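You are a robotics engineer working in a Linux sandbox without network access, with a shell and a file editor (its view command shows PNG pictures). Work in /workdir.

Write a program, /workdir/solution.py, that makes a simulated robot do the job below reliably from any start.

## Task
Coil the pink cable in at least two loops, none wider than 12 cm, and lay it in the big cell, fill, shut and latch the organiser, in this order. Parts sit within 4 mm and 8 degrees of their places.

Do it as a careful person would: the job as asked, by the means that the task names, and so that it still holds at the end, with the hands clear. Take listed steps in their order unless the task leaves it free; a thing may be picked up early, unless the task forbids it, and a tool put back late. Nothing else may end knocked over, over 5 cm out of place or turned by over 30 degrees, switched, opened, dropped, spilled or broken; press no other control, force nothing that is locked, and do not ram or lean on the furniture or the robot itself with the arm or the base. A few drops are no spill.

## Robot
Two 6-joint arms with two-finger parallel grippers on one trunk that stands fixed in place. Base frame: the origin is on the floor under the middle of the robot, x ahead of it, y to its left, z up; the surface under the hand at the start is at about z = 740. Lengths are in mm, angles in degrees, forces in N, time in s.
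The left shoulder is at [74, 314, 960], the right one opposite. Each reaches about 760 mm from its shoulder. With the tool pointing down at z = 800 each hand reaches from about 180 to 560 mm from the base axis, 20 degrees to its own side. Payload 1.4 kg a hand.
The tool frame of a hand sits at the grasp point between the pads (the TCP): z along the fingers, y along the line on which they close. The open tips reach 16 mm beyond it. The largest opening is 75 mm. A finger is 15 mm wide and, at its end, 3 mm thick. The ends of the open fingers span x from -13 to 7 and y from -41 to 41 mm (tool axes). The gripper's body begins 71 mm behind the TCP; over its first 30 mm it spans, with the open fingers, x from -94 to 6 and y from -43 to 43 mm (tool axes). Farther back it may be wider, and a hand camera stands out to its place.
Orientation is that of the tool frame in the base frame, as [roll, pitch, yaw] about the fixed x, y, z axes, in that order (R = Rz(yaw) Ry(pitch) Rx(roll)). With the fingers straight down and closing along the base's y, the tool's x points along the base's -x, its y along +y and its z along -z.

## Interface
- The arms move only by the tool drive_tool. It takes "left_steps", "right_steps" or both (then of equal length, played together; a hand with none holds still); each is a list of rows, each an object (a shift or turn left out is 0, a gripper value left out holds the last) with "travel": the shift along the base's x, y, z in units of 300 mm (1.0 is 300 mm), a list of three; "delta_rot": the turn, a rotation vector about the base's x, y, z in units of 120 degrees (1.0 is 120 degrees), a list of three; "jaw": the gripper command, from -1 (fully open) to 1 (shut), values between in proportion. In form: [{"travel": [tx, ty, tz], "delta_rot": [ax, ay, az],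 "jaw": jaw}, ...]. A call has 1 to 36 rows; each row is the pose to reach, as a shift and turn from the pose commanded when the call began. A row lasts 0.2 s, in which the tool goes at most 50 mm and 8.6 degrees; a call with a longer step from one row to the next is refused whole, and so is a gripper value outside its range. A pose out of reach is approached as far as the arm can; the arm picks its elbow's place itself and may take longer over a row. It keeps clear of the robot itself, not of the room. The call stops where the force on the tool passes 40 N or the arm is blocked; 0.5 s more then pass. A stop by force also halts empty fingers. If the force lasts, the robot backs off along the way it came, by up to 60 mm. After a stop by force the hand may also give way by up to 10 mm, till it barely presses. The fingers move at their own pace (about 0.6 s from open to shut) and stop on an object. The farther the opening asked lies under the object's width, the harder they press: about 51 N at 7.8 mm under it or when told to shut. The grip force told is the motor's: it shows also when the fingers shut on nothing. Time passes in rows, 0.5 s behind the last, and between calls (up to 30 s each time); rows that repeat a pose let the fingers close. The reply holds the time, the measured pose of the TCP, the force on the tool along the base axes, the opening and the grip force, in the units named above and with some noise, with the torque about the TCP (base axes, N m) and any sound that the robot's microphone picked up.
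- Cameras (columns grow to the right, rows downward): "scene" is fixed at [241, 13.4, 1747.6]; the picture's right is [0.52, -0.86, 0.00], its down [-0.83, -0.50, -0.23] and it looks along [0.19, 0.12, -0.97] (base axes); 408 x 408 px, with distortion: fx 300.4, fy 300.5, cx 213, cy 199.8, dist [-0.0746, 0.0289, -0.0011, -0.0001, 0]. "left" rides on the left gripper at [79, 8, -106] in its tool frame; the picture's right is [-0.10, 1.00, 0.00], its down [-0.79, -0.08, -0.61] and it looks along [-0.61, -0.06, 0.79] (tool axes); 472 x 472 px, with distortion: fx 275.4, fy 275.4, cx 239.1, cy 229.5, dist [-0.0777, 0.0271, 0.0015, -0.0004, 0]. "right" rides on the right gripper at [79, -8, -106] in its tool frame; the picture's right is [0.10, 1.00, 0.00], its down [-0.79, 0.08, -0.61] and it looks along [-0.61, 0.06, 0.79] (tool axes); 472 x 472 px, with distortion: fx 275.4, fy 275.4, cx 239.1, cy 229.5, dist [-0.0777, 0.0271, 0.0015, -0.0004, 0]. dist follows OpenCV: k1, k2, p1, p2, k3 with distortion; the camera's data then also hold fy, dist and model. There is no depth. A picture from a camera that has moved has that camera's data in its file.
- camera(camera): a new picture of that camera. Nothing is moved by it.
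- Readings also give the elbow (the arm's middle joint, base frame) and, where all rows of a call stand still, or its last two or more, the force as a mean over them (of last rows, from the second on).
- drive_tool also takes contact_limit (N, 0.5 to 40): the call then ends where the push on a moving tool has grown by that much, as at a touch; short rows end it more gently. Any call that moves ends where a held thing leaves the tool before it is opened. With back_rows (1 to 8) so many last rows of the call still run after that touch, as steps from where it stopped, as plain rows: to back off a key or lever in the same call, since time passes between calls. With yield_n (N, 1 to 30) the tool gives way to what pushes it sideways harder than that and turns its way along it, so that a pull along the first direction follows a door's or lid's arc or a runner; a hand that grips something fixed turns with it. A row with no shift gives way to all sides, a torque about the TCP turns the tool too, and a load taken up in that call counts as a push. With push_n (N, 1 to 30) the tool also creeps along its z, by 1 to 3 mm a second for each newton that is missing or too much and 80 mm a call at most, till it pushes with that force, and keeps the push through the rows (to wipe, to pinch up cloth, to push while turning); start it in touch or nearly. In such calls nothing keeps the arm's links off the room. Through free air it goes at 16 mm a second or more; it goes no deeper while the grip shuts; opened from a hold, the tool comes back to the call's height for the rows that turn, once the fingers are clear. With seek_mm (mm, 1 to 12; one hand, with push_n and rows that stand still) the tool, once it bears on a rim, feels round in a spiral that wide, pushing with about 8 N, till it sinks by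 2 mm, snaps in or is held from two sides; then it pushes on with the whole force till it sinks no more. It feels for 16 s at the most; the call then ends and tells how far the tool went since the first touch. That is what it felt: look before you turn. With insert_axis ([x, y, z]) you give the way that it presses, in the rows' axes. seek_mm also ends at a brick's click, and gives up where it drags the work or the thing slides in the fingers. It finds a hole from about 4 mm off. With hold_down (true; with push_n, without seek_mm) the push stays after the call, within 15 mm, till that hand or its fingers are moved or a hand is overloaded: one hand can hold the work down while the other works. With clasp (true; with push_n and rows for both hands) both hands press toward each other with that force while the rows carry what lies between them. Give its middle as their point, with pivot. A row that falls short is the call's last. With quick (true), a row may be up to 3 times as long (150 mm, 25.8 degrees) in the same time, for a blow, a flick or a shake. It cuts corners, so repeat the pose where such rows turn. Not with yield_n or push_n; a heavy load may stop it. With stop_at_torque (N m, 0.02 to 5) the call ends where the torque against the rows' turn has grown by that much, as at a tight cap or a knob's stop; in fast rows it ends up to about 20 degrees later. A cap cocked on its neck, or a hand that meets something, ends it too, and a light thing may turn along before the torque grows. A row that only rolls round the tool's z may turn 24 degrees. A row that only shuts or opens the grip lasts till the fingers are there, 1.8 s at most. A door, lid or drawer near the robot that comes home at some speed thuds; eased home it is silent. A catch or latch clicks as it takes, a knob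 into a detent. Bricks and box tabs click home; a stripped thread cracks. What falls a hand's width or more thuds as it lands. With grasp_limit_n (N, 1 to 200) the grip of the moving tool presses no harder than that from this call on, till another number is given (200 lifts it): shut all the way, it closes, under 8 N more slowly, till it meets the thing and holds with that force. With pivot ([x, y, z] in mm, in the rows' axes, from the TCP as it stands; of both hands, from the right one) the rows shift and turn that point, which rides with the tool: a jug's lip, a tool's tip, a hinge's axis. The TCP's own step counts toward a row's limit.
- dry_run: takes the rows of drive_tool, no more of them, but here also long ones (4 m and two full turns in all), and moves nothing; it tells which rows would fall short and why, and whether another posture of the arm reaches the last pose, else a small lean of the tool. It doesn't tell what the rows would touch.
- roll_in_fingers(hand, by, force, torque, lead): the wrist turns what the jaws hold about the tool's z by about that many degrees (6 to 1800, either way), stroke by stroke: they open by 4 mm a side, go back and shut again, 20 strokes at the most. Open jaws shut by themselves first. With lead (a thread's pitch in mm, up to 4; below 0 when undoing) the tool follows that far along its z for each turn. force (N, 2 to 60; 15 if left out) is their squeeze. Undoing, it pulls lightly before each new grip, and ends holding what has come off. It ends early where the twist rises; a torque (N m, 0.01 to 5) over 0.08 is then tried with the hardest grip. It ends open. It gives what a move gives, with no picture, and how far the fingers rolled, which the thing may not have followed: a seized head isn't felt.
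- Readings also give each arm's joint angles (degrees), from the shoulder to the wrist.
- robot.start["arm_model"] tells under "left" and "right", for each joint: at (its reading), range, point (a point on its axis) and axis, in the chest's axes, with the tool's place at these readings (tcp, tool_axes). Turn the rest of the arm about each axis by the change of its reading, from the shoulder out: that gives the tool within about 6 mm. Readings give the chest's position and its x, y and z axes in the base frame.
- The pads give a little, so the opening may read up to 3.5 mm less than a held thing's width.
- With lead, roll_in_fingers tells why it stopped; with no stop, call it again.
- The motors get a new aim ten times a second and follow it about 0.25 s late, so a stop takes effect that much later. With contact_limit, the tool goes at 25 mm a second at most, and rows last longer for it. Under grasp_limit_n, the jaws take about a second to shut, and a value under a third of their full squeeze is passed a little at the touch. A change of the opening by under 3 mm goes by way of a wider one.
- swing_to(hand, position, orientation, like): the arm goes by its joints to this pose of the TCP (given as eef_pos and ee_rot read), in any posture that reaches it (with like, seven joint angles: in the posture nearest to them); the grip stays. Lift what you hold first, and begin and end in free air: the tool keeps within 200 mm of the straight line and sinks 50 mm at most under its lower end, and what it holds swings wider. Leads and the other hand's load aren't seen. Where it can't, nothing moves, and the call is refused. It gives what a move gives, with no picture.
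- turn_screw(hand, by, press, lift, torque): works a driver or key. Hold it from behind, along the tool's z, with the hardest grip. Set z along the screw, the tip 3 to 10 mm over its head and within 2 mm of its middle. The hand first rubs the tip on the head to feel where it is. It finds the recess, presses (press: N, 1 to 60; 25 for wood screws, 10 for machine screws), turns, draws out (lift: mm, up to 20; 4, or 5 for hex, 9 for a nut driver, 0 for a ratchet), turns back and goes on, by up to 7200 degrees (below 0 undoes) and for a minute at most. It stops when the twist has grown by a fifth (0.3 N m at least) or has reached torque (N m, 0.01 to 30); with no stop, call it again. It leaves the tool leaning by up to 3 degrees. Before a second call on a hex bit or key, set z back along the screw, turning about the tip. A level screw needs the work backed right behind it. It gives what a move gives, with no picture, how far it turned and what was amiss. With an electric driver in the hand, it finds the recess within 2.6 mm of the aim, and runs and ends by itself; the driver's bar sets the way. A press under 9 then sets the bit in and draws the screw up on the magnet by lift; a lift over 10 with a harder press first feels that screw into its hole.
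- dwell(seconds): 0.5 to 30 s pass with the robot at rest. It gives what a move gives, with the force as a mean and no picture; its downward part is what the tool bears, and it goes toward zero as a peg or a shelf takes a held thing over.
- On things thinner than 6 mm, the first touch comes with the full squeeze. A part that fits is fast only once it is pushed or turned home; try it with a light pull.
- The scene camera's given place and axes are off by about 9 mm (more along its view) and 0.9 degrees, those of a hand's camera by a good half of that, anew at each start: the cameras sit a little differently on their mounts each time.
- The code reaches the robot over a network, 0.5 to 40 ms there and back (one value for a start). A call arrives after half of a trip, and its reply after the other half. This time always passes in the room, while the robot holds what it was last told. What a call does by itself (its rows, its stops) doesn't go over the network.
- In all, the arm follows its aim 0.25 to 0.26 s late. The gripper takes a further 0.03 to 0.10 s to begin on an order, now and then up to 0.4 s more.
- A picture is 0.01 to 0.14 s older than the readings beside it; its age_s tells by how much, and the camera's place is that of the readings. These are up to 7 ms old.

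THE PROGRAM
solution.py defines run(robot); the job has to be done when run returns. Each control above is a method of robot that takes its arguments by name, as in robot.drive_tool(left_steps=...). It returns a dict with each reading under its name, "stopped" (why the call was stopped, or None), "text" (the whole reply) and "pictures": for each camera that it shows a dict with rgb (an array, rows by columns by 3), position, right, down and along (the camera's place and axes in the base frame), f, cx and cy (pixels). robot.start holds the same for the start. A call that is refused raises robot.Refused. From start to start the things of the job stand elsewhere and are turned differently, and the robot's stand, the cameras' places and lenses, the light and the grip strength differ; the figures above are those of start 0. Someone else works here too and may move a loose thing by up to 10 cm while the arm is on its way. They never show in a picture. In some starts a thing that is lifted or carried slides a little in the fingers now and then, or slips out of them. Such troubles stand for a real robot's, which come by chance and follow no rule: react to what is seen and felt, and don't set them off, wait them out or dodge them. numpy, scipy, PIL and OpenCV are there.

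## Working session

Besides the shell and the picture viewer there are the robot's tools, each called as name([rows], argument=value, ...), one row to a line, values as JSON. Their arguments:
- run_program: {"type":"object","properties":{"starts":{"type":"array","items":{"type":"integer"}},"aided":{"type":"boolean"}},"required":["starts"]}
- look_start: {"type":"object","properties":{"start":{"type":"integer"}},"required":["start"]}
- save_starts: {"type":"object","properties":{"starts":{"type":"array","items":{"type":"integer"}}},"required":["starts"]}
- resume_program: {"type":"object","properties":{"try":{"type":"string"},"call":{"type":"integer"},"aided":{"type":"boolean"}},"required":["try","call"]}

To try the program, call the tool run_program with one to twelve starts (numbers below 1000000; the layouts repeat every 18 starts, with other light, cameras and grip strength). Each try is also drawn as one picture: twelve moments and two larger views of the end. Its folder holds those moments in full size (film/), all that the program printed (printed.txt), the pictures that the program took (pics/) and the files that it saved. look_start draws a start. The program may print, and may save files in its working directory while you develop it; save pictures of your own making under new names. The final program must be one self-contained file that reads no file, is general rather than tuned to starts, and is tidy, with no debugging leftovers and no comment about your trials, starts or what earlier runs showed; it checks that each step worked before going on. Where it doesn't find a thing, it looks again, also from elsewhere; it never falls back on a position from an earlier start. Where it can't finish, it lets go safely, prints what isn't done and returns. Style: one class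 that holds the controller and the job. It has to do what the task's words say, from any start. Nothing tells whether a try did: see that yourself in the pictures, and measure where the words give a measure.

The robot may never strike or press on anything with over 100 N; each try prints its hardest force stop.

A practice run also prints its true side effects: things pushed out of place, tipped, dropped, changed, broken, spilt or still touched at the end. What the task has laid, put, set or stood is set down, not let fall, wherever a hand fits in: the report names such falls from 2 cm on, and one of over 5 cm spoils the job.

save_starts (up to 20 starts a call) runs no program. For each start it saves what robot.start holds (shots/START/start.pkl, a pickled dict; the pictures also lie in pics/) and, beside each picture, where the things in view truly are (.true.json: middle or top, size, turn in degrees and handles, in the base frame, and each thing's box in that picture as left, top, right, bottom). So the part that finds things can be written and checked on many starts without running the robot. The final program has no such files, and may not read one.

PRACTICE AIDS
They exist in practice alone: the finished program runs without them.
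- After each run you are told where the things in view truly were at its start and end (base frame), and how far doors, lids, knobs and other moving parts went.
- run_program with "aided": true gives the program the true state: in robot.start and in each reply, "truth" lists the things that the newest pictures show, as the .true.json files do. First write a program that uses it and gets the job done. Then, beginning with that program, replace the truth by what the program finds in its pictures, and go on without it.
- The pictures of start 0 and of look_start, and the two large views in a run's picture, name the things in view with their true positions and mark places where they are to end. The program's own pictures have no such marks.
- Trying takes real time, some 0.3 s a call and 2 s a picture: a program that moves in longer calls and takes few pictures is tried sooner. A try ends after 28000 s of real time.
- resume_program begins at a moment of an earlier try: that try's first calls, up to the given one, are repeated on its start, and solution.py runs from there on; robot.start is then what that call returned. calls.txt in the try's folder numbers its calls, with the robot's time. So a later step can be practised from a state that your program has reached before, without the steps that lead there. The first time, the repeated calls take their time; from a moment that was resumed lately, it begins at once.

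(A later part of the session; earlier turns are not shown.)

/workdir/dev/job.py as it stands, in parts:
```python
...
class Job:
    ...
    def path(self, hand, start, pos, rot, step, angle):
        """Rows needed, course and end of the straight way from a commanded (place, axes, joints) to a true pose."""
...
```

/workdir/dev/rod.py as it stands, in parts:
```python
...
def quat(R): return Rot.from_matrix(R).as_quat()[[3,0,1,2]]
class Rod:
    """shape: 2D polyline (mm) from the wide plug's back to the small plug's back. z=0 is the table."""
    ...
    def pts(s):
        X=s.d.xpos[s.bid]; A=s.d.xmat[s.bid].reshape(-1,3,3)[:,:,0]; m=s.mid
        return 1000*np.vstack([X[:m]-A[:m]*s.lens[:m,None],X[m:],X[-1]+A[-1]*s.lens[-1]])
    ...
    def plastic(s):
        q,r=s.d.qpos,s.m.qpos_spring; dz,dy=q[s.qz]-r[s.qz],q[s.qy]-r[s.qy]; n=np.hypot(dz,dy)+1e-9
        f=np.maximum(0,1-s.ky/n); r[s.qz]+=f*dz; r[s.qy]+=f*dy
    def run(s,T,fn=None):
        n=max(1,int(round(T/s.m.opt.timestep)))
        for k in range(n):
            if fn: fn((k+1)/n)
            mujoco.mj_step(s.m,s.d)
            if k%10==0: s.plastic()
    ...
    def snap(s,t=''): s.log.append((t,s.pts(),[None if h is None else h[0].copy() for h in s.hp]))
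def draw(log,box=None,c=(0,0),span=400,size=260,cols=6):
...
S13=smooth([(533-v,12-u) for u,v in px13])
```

View /workdir/v/a.png

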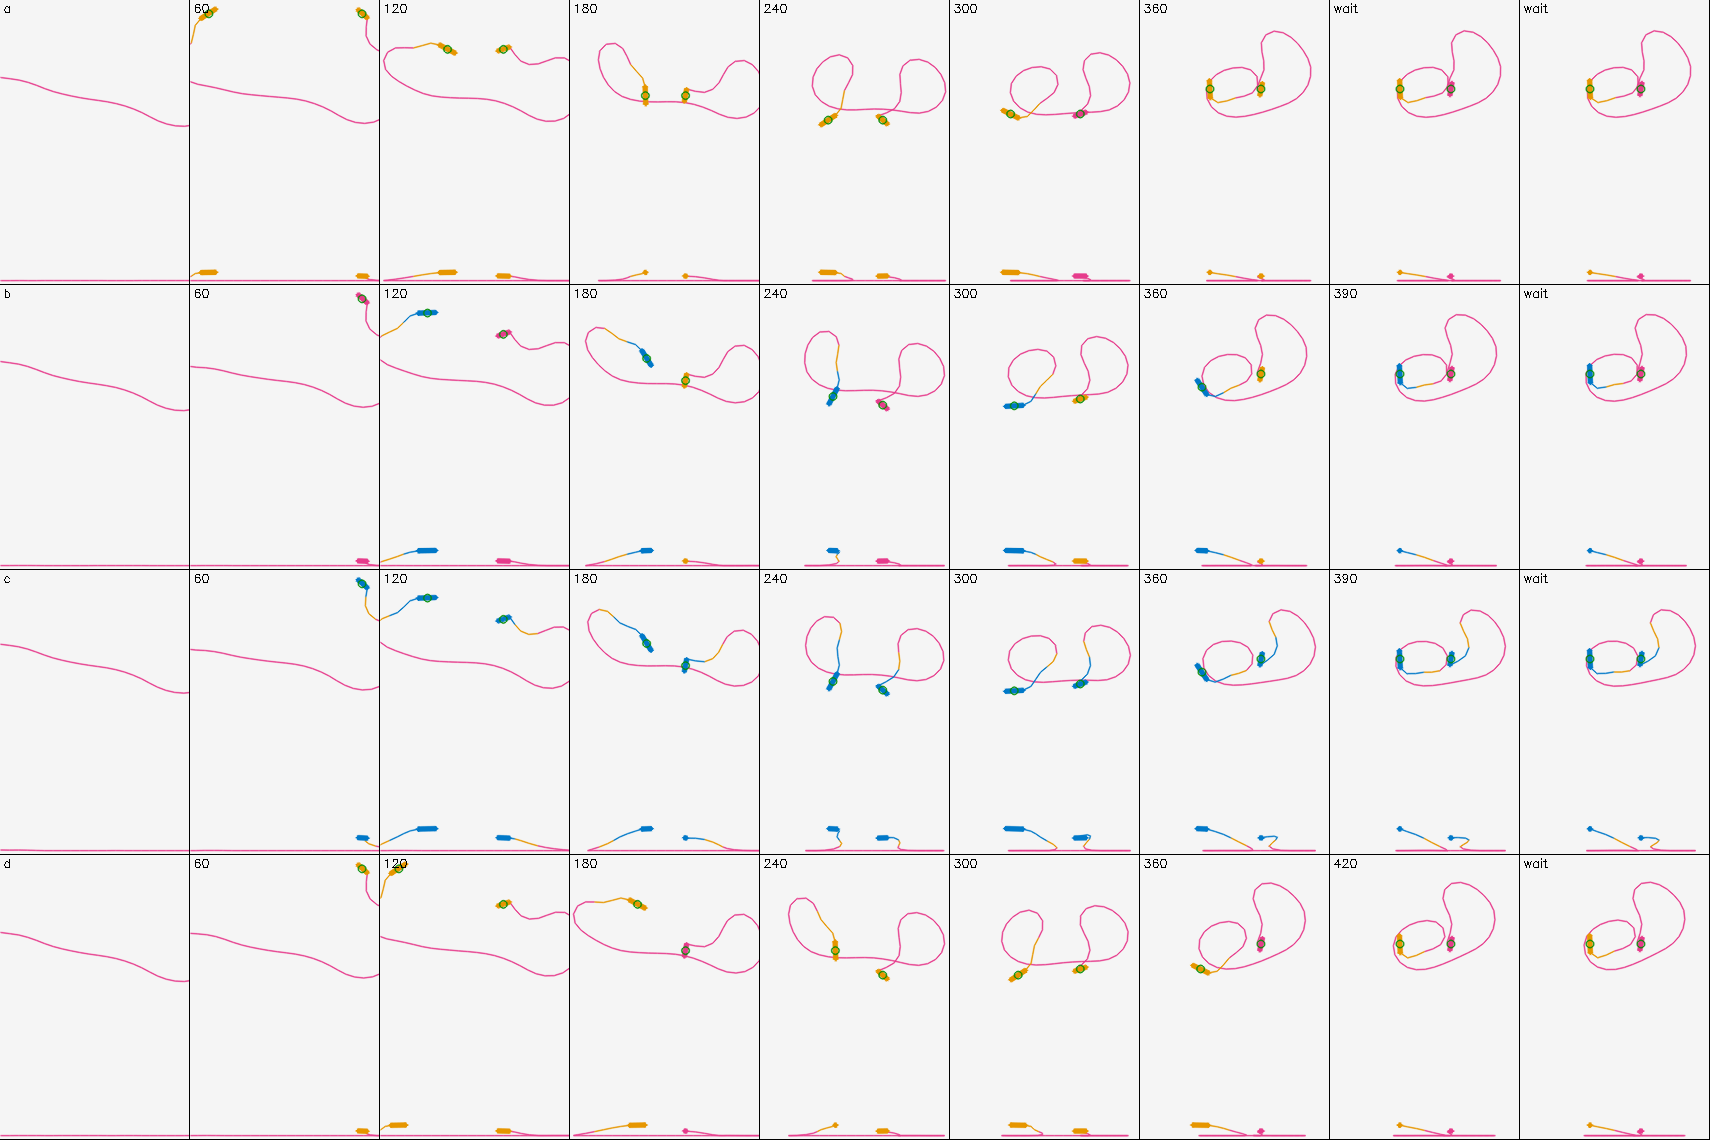

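```bash
cd /workdir; wc -l dev/*.py
```

```text
    56 dev/base.py
    19 dev/cal1.py
    23 dev/cal2.py
    17 dev/cam.py
     8 dev/chk.py
    15 dev/ctrace.py
    12 dev/hook.py
    12 dev/ik1.py
   739 dev/job.py
   719 dev/job_kink.py
    29 dev/kin.py
     9 dev/mont.py
    26 dev/off.py
    71 dev/org.py
    36 dev/plan.py
   100 dev/rod.py
    42 dev/sim_lay.py
    19 dev/sim_low.py
    28 dev/sim_pz.py
    51 dev/sim_st.py
    48 dev/t_air.py
    52 dev/t_air2.py
    49 dev/t_draw.py
    15 dev/t_dry.py
    32 dev/t_f2.py
    98 dev/t_fb.py
    74 dev/t_fork.py
    23 dev/t_grip.py
    84 dev/t_pb.py
    32 dev/t_roll.py
    18 dev/t_see.py
    74 dev/t_slot.py
  2630 total
```

```bash
cd /workdir; cat dev/rod.py; cat dev/sim_pz.py
```

```text
import numpy as np, mujoco, cv2
from scipy.spatial.transform import Rotation as Rot
from scipy.interpolate import splprep, splev
def resample(P,n):
    P=np.asarray(P,float); s=np.r_[0,np.cumsum(np.linalg.norm(np.diff(P,axis=0),axis=1))]
    t=np.linspace(0,s[-1],n); return np.c_[[np.interp(t,s,P[:,k]) for k in range(P.shape[1])]].T
def smooth(P,n=400):
    t,u=splprep(np.asarray(P,float).T,s=0); return np.array(splev(np.linspace(0,1,n),t)).T
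def quat(R): return Rot.from_matrix(R).as_quat()[[3,0,1,2]]
class Rod:
    """shape: 2D polyline (mm) from the wide plug's back to the small plug's back. z=0 is the table."""
    def __init__(s,shape,Lgb=80,gj=0.7,mu=0.6,mub=0.4,ky=1/45,mw=0.2,ms=0.08,n=44,L=885,box=None,dt=0.002,keep=1.0):
        P=resample(shape,n+1); e=np.diff(P,axis=0); a=np.unwrap(np.arctan2(e[:,1],e[:,0]))
        a=np.r_[a[0],a,a[-1]]; l=L/n/1000; rho=0.02; EI=rho*9.81*(Lgb/1000)**3; s.EI=EI
        s.n=n; s.l=l; s.ky=ky*1000*l
        lens=np.r_[0.038,np.full(n,l),0.028]; s.lens=lens; mid=(n+2)//2; s.mid=mid
        k=EI/l; dmp=k*0.02; arm=max(k*dt*dt*1.0,2e-8)
        def geom(i,sg):
            c=sg*lens[i]/2
            if i==0: return f'<geom type="box" pos="{c} 0 0" size="0.019 0.0075 0.004" mass="{mw*rho}"/>'
            if i==n+1: return f'<geom type="box" pos="{c} 0 0" size="0.014 0.0055 0.003" mass="{ms*rho}"/>'
            return f'<geom type="capsule" fromto="0 0 0 {sg*lens[i]} 0 0" size="0.0019" mass="{rho*l}"/>'
        def J(i): return ''.join(f'<joint name="{ax}{i}" axis="{v}" stiffness="{k*g}" damping="{dmp*g}" armature="{arm}"/>' for ax,v,g in (('z','0 0 1',1),('y','0 1 0',1),('x','1 0 0',gj)))
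        fw=''.join(f'<body name="b{i}" pos="{lens[i-1]} 0 0">{J(i)}{geom(i,1)}' for i in range(mid+1,n+2))+'</body>'*(n+1-mid)
        bw=''.join(f'<body name="b{i}" pos="{0 if i==mid-1 else -lens[i+1]} 0 0">{J(i)}{geom(i,-1)}' for i in range(mid-1,-1,-1))+'</body>'*mid
        B=''
        if box is not None:
            w=lambda x,y,sx,sy,z=.0135,sz=.0135: f'<geom type="box" pos="{x} {y} {z}" size="{sx} {sy} {sz}" friction="{mub}" priority="2" contype="1" conaffinity="0"/>'
            B=f'<body pos="{box[0]/1000} {box[1]/1000} 0" euler="0 0 {box[2]}">'+w(0,.0335,.064,.1015,-.003,.005)+w(.063,.0335,.001,.1015)+w(-.063,.0335,.001,.1015)+w(0,-.067,.064,.001)+w(0,.067,.064,.001)+w(0,.134,.064,.001)+w(0,.1,.001,.033)+w(.031,.1,.028,.028,.012,.01)+\
              f'<geom type="box" pos="0.131 .0335 .0165" euler="0 8.4 0" size=".065 .1015 .002" friction="{mub}" priority="2" contype="1" conaffinity="0"/></body>'
        H=''.join(f'<body name="h{h}" mocap="true" pos="0 0 2"/>'+''.join(f'<body name="f{h}{j}" mocap="true" pos="0 {j} 3"><geom type="box" size="0.005 0.002 0.03" pos="0 0 0.03" friction="0.8" priority="3" contype="1" conaffinity="0"/></body>' for j in (0,1)) for h in (0,1))
        E=''.join(f'<weld name="w{h}_{i}" body1="h{h}" body2="b{i}" active="false" solref="0.004 1" solimp="0.999 0.9999 0.001" torquescale="0.05"/>' for h in (0,1) for i in range(n+2))
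        xml=f'''<mujoco><option timestep="{dt}" integrator="implicitfast" cone="elliptic" impratio="10" tolerance="1e-6" iterations="20" jacobian="sparse"/>
<default><geom friction="{mu}" solref="0.005 1" solimp="0.97 0.995 0.001"/></default>
<worldbody><geom type="plane" size="2 2 .1" priority="1" contype="1" conaffinity="0"/>{B}{H}<body name="b{mid}"><freejoint/>{geom(mid,1)}{fw}{bw}</body></worldbody><equality>{E}</equality></mujoco>'''
        s.m=m=mujoco.MjModel.from_xml_string(xml); s.d=d=mujoco.MjData(m); s.box=box
        s.bid=np.array([m.body(f'b{i}').id for i in range(n+2)])
        ids=[i for i in range(n+2) if i!=mid]
        s.qz=np.array([m.joint(f'z{i}').qposadr[0] for i in ids]); s.qy=s.qz+1; s.qx=s.qz+2
        ang=np.array([a[i]-a[i-1] if i>mid else a[i]-a[i+1] for i in ids])
        d.qpos[s.qz]=ang; m.qpos_spring[s.qz]=ang*keep
        d.qpos[:3]=[*(P[mid-1]/1000),0.004]; d.qpos[3:7]=[np.cos(a[mid]/2),0,0,np.sin(a[mid]/2)]
        s.hand=[None,None]; s.log=[]; s.hp=[None,None]
        s.run(0.3)
    def pts(s):
        X=s.d.xpos[s.bid]; A=s.d.xmat[s.bid].reshape(-1,3,3)[:,:,0]; m=s.mid
        return 1000*np.vstack([X[:m]-A[:m]*s.lens[:m,None],X[m:],X[-1]+A[-1]*s.lens[-1]])
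    def seg(s,i):
        P=s.pts(); return (P[i]+P[i+1])/2, s.d.xmat[s.bid[i]].reshape(3,3).copy()
    def plastic(s):
        q,r=s.d.qpos,s.m.qpos_spring; dz,dy=q[s.qz]-r[s.qz],q[s.qy]-r[s.qy]; n=np.hypot(dz,dy)+1e-9
        f=np.maximum(0,1-s.ky/n); r[s.qz]+=f*dz; r[s.qy]+=f*dy
    def run(s,T,fn=None):
        n=max(1,int(round(T/s.m.opt.timestep)))
        for k in range(n):
            if fn: fn((k+1)/n)
            mujoco.mj_step(s.m,s.d)
            if k%10==0: s.plastic()
    def setp(s,h,p,R):
        s.hp[h]=(np.array(p,float),R); s.d.mocap_pos[3*h]=np.array(p)/1000; s.d.mocap_quat[3*h]=quat(R)
    def grab(s,h,segs,p=None,R=None):
        segs=np.atleast_1d(segs); c,Rs=s.seg(segs[0])
        if p is None: p=c
        if R is None: R=Rot.from_euler('z',np.arctan2(Rs[1,0],Rs[0,0])).as_matrix()
        s.setp(h,p,R)
        for i in segs:
            e=s.m.equality(f'w{h}_{i}').id; b=s.bid[i]; Rb=s.d.xmat[b].reshape(3,3); c=s.seg(i)[0]/1000
            s.m.eq_data[e,:3]=Rb.T@(c-s.d.xpos[b]); s.m.eq_data[e,3:6]=R.T@(c-np.array(p)/1000); s.m.eq_data[e,6:10]=quat(R.T@Rb); s.d.eq_active[e]=1
    def release(s,h):
        s.d.eq_active[h*(s.n+2):(h+1)*(s.n+2)]=0; s.hp[h]=None
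    def move(s,T,*tg):
        """tg: (h, p, rotvec degrees)"""
        st=[(h,s.hp[h][0],np.array(p,float),s.hp[h][1],np.radians(rv)) for h,p,rv in tg]
        def fn(u):
            for h,p0,p1,R0,rv in st: s.setp(h,p0+(p1-p0)*u,Rot.from_rotvec(rv*u).as_matrix()@R0)
        s.run(T,fn)
    def snap(s,t=''): s.log.append((t,s.pts(),[None if h is None else h[0].copy() for h in s.hp]))
def draw(log,box=None,c=(0,0),span=400,size=260,cols=6):
    ims=[]
    for t,P,H in log:
        k=size/span; im=np.full((size+size//2,size,3),245,np.uint8)
        tp=lambda p:(int((size/2-(p[1]-c[1])*k)*16),int((size/2-(p[0]-c[0])*k)*16)); sd=lambda p:(tp(p)[0],int((size*1.5-4-p[2]*k)*16))
        if box is not None:
            R=Rot.from_euler('z',box[2],degrees=True).as_matrix()[:2,:2]
            Q=np.array([[62,66],[62,-66],[-62,-66],[-62,66]])@R.T+box[:2]
            cv2.polylines(im,[np.int32([tp(q) for q in Q])],True,(90,90,90),1,cv2.LINE_AA,4)
            cv2.rectangle(im,sd([0,box[1]+66,27]),sd([0,box[1]-66,0]),(90,90,90),1,cv2.LINE_AA,4)
        for i in np.argsort(P[1:,2]+P[:-1,2]):
            z=(P[i,2]+P[i+1,2])/2; col=(140,60,230) if z<12 else (0,150,230) if z<27 else (200,120,0)
            w=4 if i==0 else 3 if i==len(P)-2 else 1
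            cv2.line(im,tp(P[i]),tp(P[i+1]),col,w,cv2.LINE_AA,4); cv2.line(im,sd(P[i]),sd(P[i+1]),col,w,cv2.LINE_AA,4)
        for h in H:
            if h is not None: cv2.circle(im,tp(h),60,(0,140,0),1,cv2.LINE_AA,4)
        cv2.putText(im,str(t),(3,12),0,0.4,(0,0,0),1); im[:,-1]=0; im[-1]=0; ims.append(im)
    while len(ims)%cols: ims.append(np.zeros_like(ims[0]))
    return np.vstack([np.hstack(ims[r:r+cols]) for r in range(0,len(ims),cols)])
px1=[(292,130),(290,155),(285,180),(268,205),(240,217),(200,221),(160,218),(125,225),(95,245),(78,275),(68,310),(57,410),(64,455),(85,495),(125,522),(170,538),(260,555),(340,565),(400,568),(450,562),(490,548),(520,520),(545,472),(555,420),(558,360),(555,320),(538,287),(510,265),(465,254),(420,240),(396,218),(386,190),(386,160),(390,138)]
S1=smooth([(543-v*.6,-83-u*.6) for u,v in px1])
px13=[(68,138),(55,163),(44,188),(22,202),(0,212),(-17,235),(-14,263),(0,283),(30,314),(62,337),(100,346),(140,342),(200,318),(260,293),(300,272),(320,238),(314,202),(285,178),(235,164),(200,168),(175,187),(155,210),(132,219),(113,210),(109,188),(120,168)]
S13=smooth([(533-v,12-u) for u,v in px13])
import sys; sys.path.insert(0,'/workdir/dev')
from rod import *
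from multiprocessing import Pool
H=lambda a: np.array([np.cos(np.radians(a)),np.sin(np.radians(a))])
def lobe(phi,gap=45,L=442):
    d=np.interp(phi,(0,90,180,225,270,315,360,450),(120,120,114,92,55,25,0,0))
    r=(L-d)/np.radians(phi+90)
    return np.array([r-56,-d])+r*H(phi-90)+14*H(phi), r
def go(a):
    name,zl,zr,lead,end,kw=a
    S=S13-S13.mean(0)
    s=Rod(S,**{**dict(Lgb=98,gj=1,mu=.65,ky=1/50,mw=.15,ms=.07),**kw})
    s.grab(0,0); s.grab(1,s.n+1)
    P=s.pts(); yl=np.degrees(np.arctan2(*(P[0]-P[1])[1::-1])); yr=np.degrees(np.arctan2(*(P[-1]-P[-2])[1::-1]))
    def to(pl,pr,T):
        nonlocal yl,yr
        a,_=lobe(pl); b,_=lobe(pr)
        s.move(T,(0,[a[0],-a[1],zl],[0,0,-pl-yl]),(1,[b[0],b[1],zr],[0,0,pr-yr])); yl,yr=-pl,pr
    s.move(.4,(0,s.hp[0][0]+[0,0,30],[0,0,0]),(1,s.hp[1][0]+[0,0,30],[0,0,0]))
    to(0,0,1.5); s.snap(name)
    for k,p in enumerate(np.arange(15,end+lead+1,15)):
        to(np.clip(p-lead,0,end),min(p,end),.25)
        if k%4==3 or p>=end+lead: s.snap(int(p))
    s.run(1); s.snap('wait')
    return draw(s.log+[s.log[-1]]*(9-len(s.log)),size=190,span=420,cols=9)
if __name__=='__main__':
    A=[('a',20,12,0,360,{}),('b',35,12,30,360,{}),('c',50,30,30,360,{}),('d',25,12,60,360,{'gj':.6})]
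    cv2.imwrite('/workdir/v/a.png',np.vstack(Pool(2).map(go,A)))
```

View /workdir/start0/pics/000_scene.png

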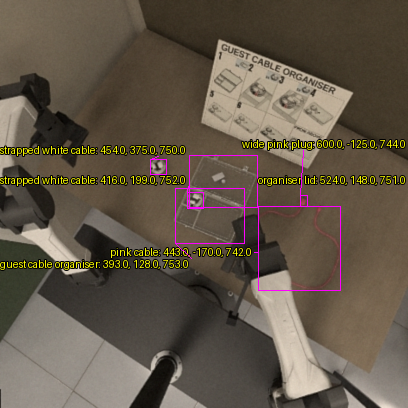

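```bash
cd /workdir
cat > dev/sim_rel.py <<'E'
import sys; sys.path.insert(0,'/workdir/dev')
from rod import *
from multiprocessing import Pool
def setshape(s,P):
    """P: 3D points for all n+2 segments (n+3 points), mm."""
    e=np.diff(P,axis=0); e/=np.linalg.norm(e,axis=1)[:,None]
    Rs=[]
    for t in e:
        y=np.cross([0,0,1],t); y/=np.linalg.norm(y); Rs.append(np.c_[t,y,np.cross(t,y)])
    m=s.mid; s.d.qpos[:3]=P[m]/1000; s.d.qpos[3:7]=quat(Rs[m])
    ids=[i for i in range(s.n+2) if i!=m]
    for k,i in enumerate(ids):
        a=Rot.from_matrix(Rs[i-1 if i>m else i+1].T@Rs[i]).as_euler('ZYX')
        s.d.qpos[s.qz[k]:s.qz[k]+3]=a
    s.d.qvel[:]=0; mujoco.mj_forward(s.m,s.d); s.plastic()
def widths(P):
    Q=P[1:-1,:2]; D=lambda A:np.linalg.norm(A[:,None]-A[None],axis=2).max()
    c=Q.mean(0); a=np.unwrap(np.arctan2(*(P[:,:2]-c).T[::-1]))
    return 'all %d cable %d 2rm %d turns %.2f zmax %d'%(D(P[:,:2]),D(Q),2*np.linalg.norm(Q-c,axis=1).mean(),(a[-1]-a[0])/2/np.pi,P[:,2].max())
def go(a):
    name,R,nset,mu,mub,ph,sg=a
    s=Rod(S13-S13.mean(0)+[0,-600],Lgb=98,gj=1,mu=mu,mub=mub,ky=1/50,mw=.15,ms=.07,box=(0,0,0))
    L=s.lens*1000; Rr=np.full(len(L),float(R)); 
    if nset: Rr[:nset+1]=Rr[-nset-1:]=38
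    th=np.radians(ph)+sg*np.r_[0,np.cumsum(L/Rr)]; rr=np.r_[Rr[0],Rr]
    t=(th[1:]+th[:-1])/2+sg*np.pi/2
    P=np.vstack([[0,0],np.cumsum(L[:,None]*np.c_[np.cos(t),np.sin(t)],0)]); P-=P[12:-12].mean(0)
    P=np.c_[P,6.5+np.r_[0,np.cumsum(L)]/300*4.6]
    setshape(s,P)
    if nset:
        ids=np.r_[0:nset,len(s.qz)-nset:len(s.qz)]; s.m.qpos_spring[s.qz[ids]]=s.d.qpos[s.qz[ids]]
    s.snap(name); d0=s.m.dof_damping.copy(); s.m.dof_damping[6:]*=20; s.run(1.5); s.m.dof_damping[:]=d0; s.run(3); s.snap(name)
    print(name,a[1:],widths(s.pts()),flush=True)
    return draw(s.log[1:],box=np.array([0,0,0.]),size=200,span=200,cols=1)
if __name__=='__main__':
    A=[(str(i),)+a for i,a in enumerate([(50,0,.65,.65,0,1),(50,0,.65,.65,45,1),(50,0,.65,.4,0,1),(50,4,.65,.65,0,1),(50,4,.65,.4,45,1),(50,8,.65,.65,0,1),(50,8,.65,.4,45,1),(50,12,.65,.4,0,1)])]
    cv2.imwrite('/workdir/v/a.png',np.hstack(Pool(2).map(go,A)))
E
time python dev/sim_rel.py; cat dev/sim_st.py
```

```text
0 (50, 0, 0.65, 0.65, 0, 1) all 126 cable 119 2rm 103 turns 2.90 zmax 14
1 (50, 0, 0.65, 0.65, 45, 1) all 133 cable 120 2rm 102 turns 2.91 zmax 13
2 (50, 0, 0.65, 0.4, 0, 1) all 141 cable 127 2rm 104 turns 2.86 zmax 14
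4 (50, 4, 0.65, 0.4, 45, 1) all 120 cable 120 2rm 101 turns 3.05 zmax 14
3 (50, 4, 0.65, 0.65, 0, 1) all 124 cable 124 2rm 102 turns 3.03 zmax 9
5 (50, 8, 0.65, 0.65, 0, 1) all 116 cable 116 2rm 94 turns 3.45 zmax 11
7 (50, 12, 0.65, 0.4, 0, 1) all 114 cable 114 2rm 88 turns 3.54 zmax 13
6 (50, 8, 0.65, 0.4, 45, 1) all 121 cable 121 2rm 95 turns 3.46 zmax 11
import sys; sys.path.insert(0,'/workdir/dev')
from sim_lay import *
def curl2(r,R0,rng,noise=0.3,prec=0):
    ids=np.array([i for i in range(r.n+2) if i!=r.mid]); s=ids*885/r.n
    k=np.where(s<720,1/R0*(1+noise*rng.standard_normal(len(s))),np.where(s>790,1/70,0)); k=np.clip(k,-1/50,1/50)
    ph=np.radians(prec)*np.cumsum(rng.standard_normal(len(s)))
    sg=np.where(ids>r.mid,1,-1)*r.l*1000
    r.m.qpos_spring[r.qz]=k*sg*np.cos(ph); r.m.qpos_spring[r.qy]=k*sg*np.sin(ph)
def trial(kw):
    o=dict(R0=60,rho=50,lead=90,c=60,Rl=55,tw=236,s1=620,seed=0,H=600,prec=5,out=150,tw2=200,hook=200); o.update(kw); o=type('o',(),o)
    rng=np.random.default_rng(o.seed)
    r=make(shape=S13); n=r.n
    r.grab(0,[n+1]); r.grab(1,[0])
    y0,y1=yaw_of(r,0)%360,yaw_of(r,1)%360; y0+=360*(y0<200)
    # straight along +y: wide plug (hand 1) at the cell, small plug far left
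    r.move(1.5,(0,r.hp[0][0]+[0,0,400],[0,0,0]),(1,r.hp[1][0]+[0,0,70],[0,0,0]))
    r.move(2,(0,[0,600,500],[0,0,270-y0]),(1,[45,-60,70],[0,0,180-y1]))
    r.move(1,(0,[0,620,450],[0,0,-90]),(1,[45,-100,70],[0,0,-90]))   # both headings now equal: 90
    r.move(0.5,(0,[0,620,450],[0,0,-90]))
    if o.R0: curl2(r,o.R0,rng,prec=o.prec)
    # bottom hand rolls clockwise into the cell; the strand leaves at phi=0 heading +y
    r.move(1,(1,[45,0,50],[0,0,0]),(0,[30,620,520],[0,0,0]))
    for th in np.arange(20,o.hook+1,20.):
        r.move(0.25,(1,np.r_[45*hd(-th),max(8,50-th/3)],[0,0,-20]),(0,[30,620-1.3*th,520+(o.H-520)*th/o.hook],[0,0,0]))
    r.release(1); r.run(.4); r.snap('start')
    s0=900-o.H-o.c+40; ph0=np.degrees((s0-150)/o.Rl)
    r.move(1.5,(0,np.r_[o.rho*hd(ph0+o.lead),o.H],[0,0,0])); r.snap('over')
    ss=np.arange(s0,o.s1+1,30.)[1:]
    for k,s in enumerate(ss):
        phi=ph0+np.degrees((s-s0)/o.Rl)
        r.move(0.45,(0,np.r_[o.rho*hd(phi+o.lead),o.H-(s-s0)],[0,0,o.tw/len(ss)]))
        if k%4==3: r.snap(int(s))
    rem=900-s
    if o.out:
        a=phi+o.lead
        r.move(1,(0,np.r_[o.out*hd(a),0.6*rem],[0,0,0])); r.move(1,(0,np.r_[(o.out+30)*hd(a),8],[0,0,0])); r.release(0); r.run(.8); r.snap('pause')
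        r.grab(0,[n+1]); p=r.hp[0][0]
        r.move(1,(0,p*[.8,.8,0]+[0,0,0.6*rem],[0,0,0])); r.move(1,(0,np.r_[o.rho*hd(phi+o.lead),o.H-(s-s0)],[0,0,o.tw2*.3])); r.snap('again')
    h0=o.H-(s-s0); ss=np.linspace(s,900,10)[1:]
    for k,s in enumerate(ss):
        phi=ph0+np.degrees((s-s0)/o.Rl); f=(900-s)/rem
        r.move(0.45,(0,np.r_[(o.rho*f+40*(1-f))*hd(phi+o.lead*f),h0*f+14],[0,0,o.tw2*.7/9]))
        if k%4==3: r.snap(int(s))
    r.release(0); r.run(1.5); r.snap(metrics(r.pts())); r.log[0]=(str(list(kw.values())),)+r.log[0][1:]
    return r.log
if __name__=='__main__':
    A=eval(sys.argv[1])
    with Pool(2) as p: L=p.map(trial,A)
    for a,l in zip(A,L): print(a,l[-1][0])
    m=max(map(len,L))
    cv2.imwrite('/workdir/v/a.png',np.vstack([draw(l,box=np.array([0,0,0.]),span=330,size=160,cols=m) for l in L]))
real	0m54.412s
user	1m47.487s
sys	0m0.121s
```

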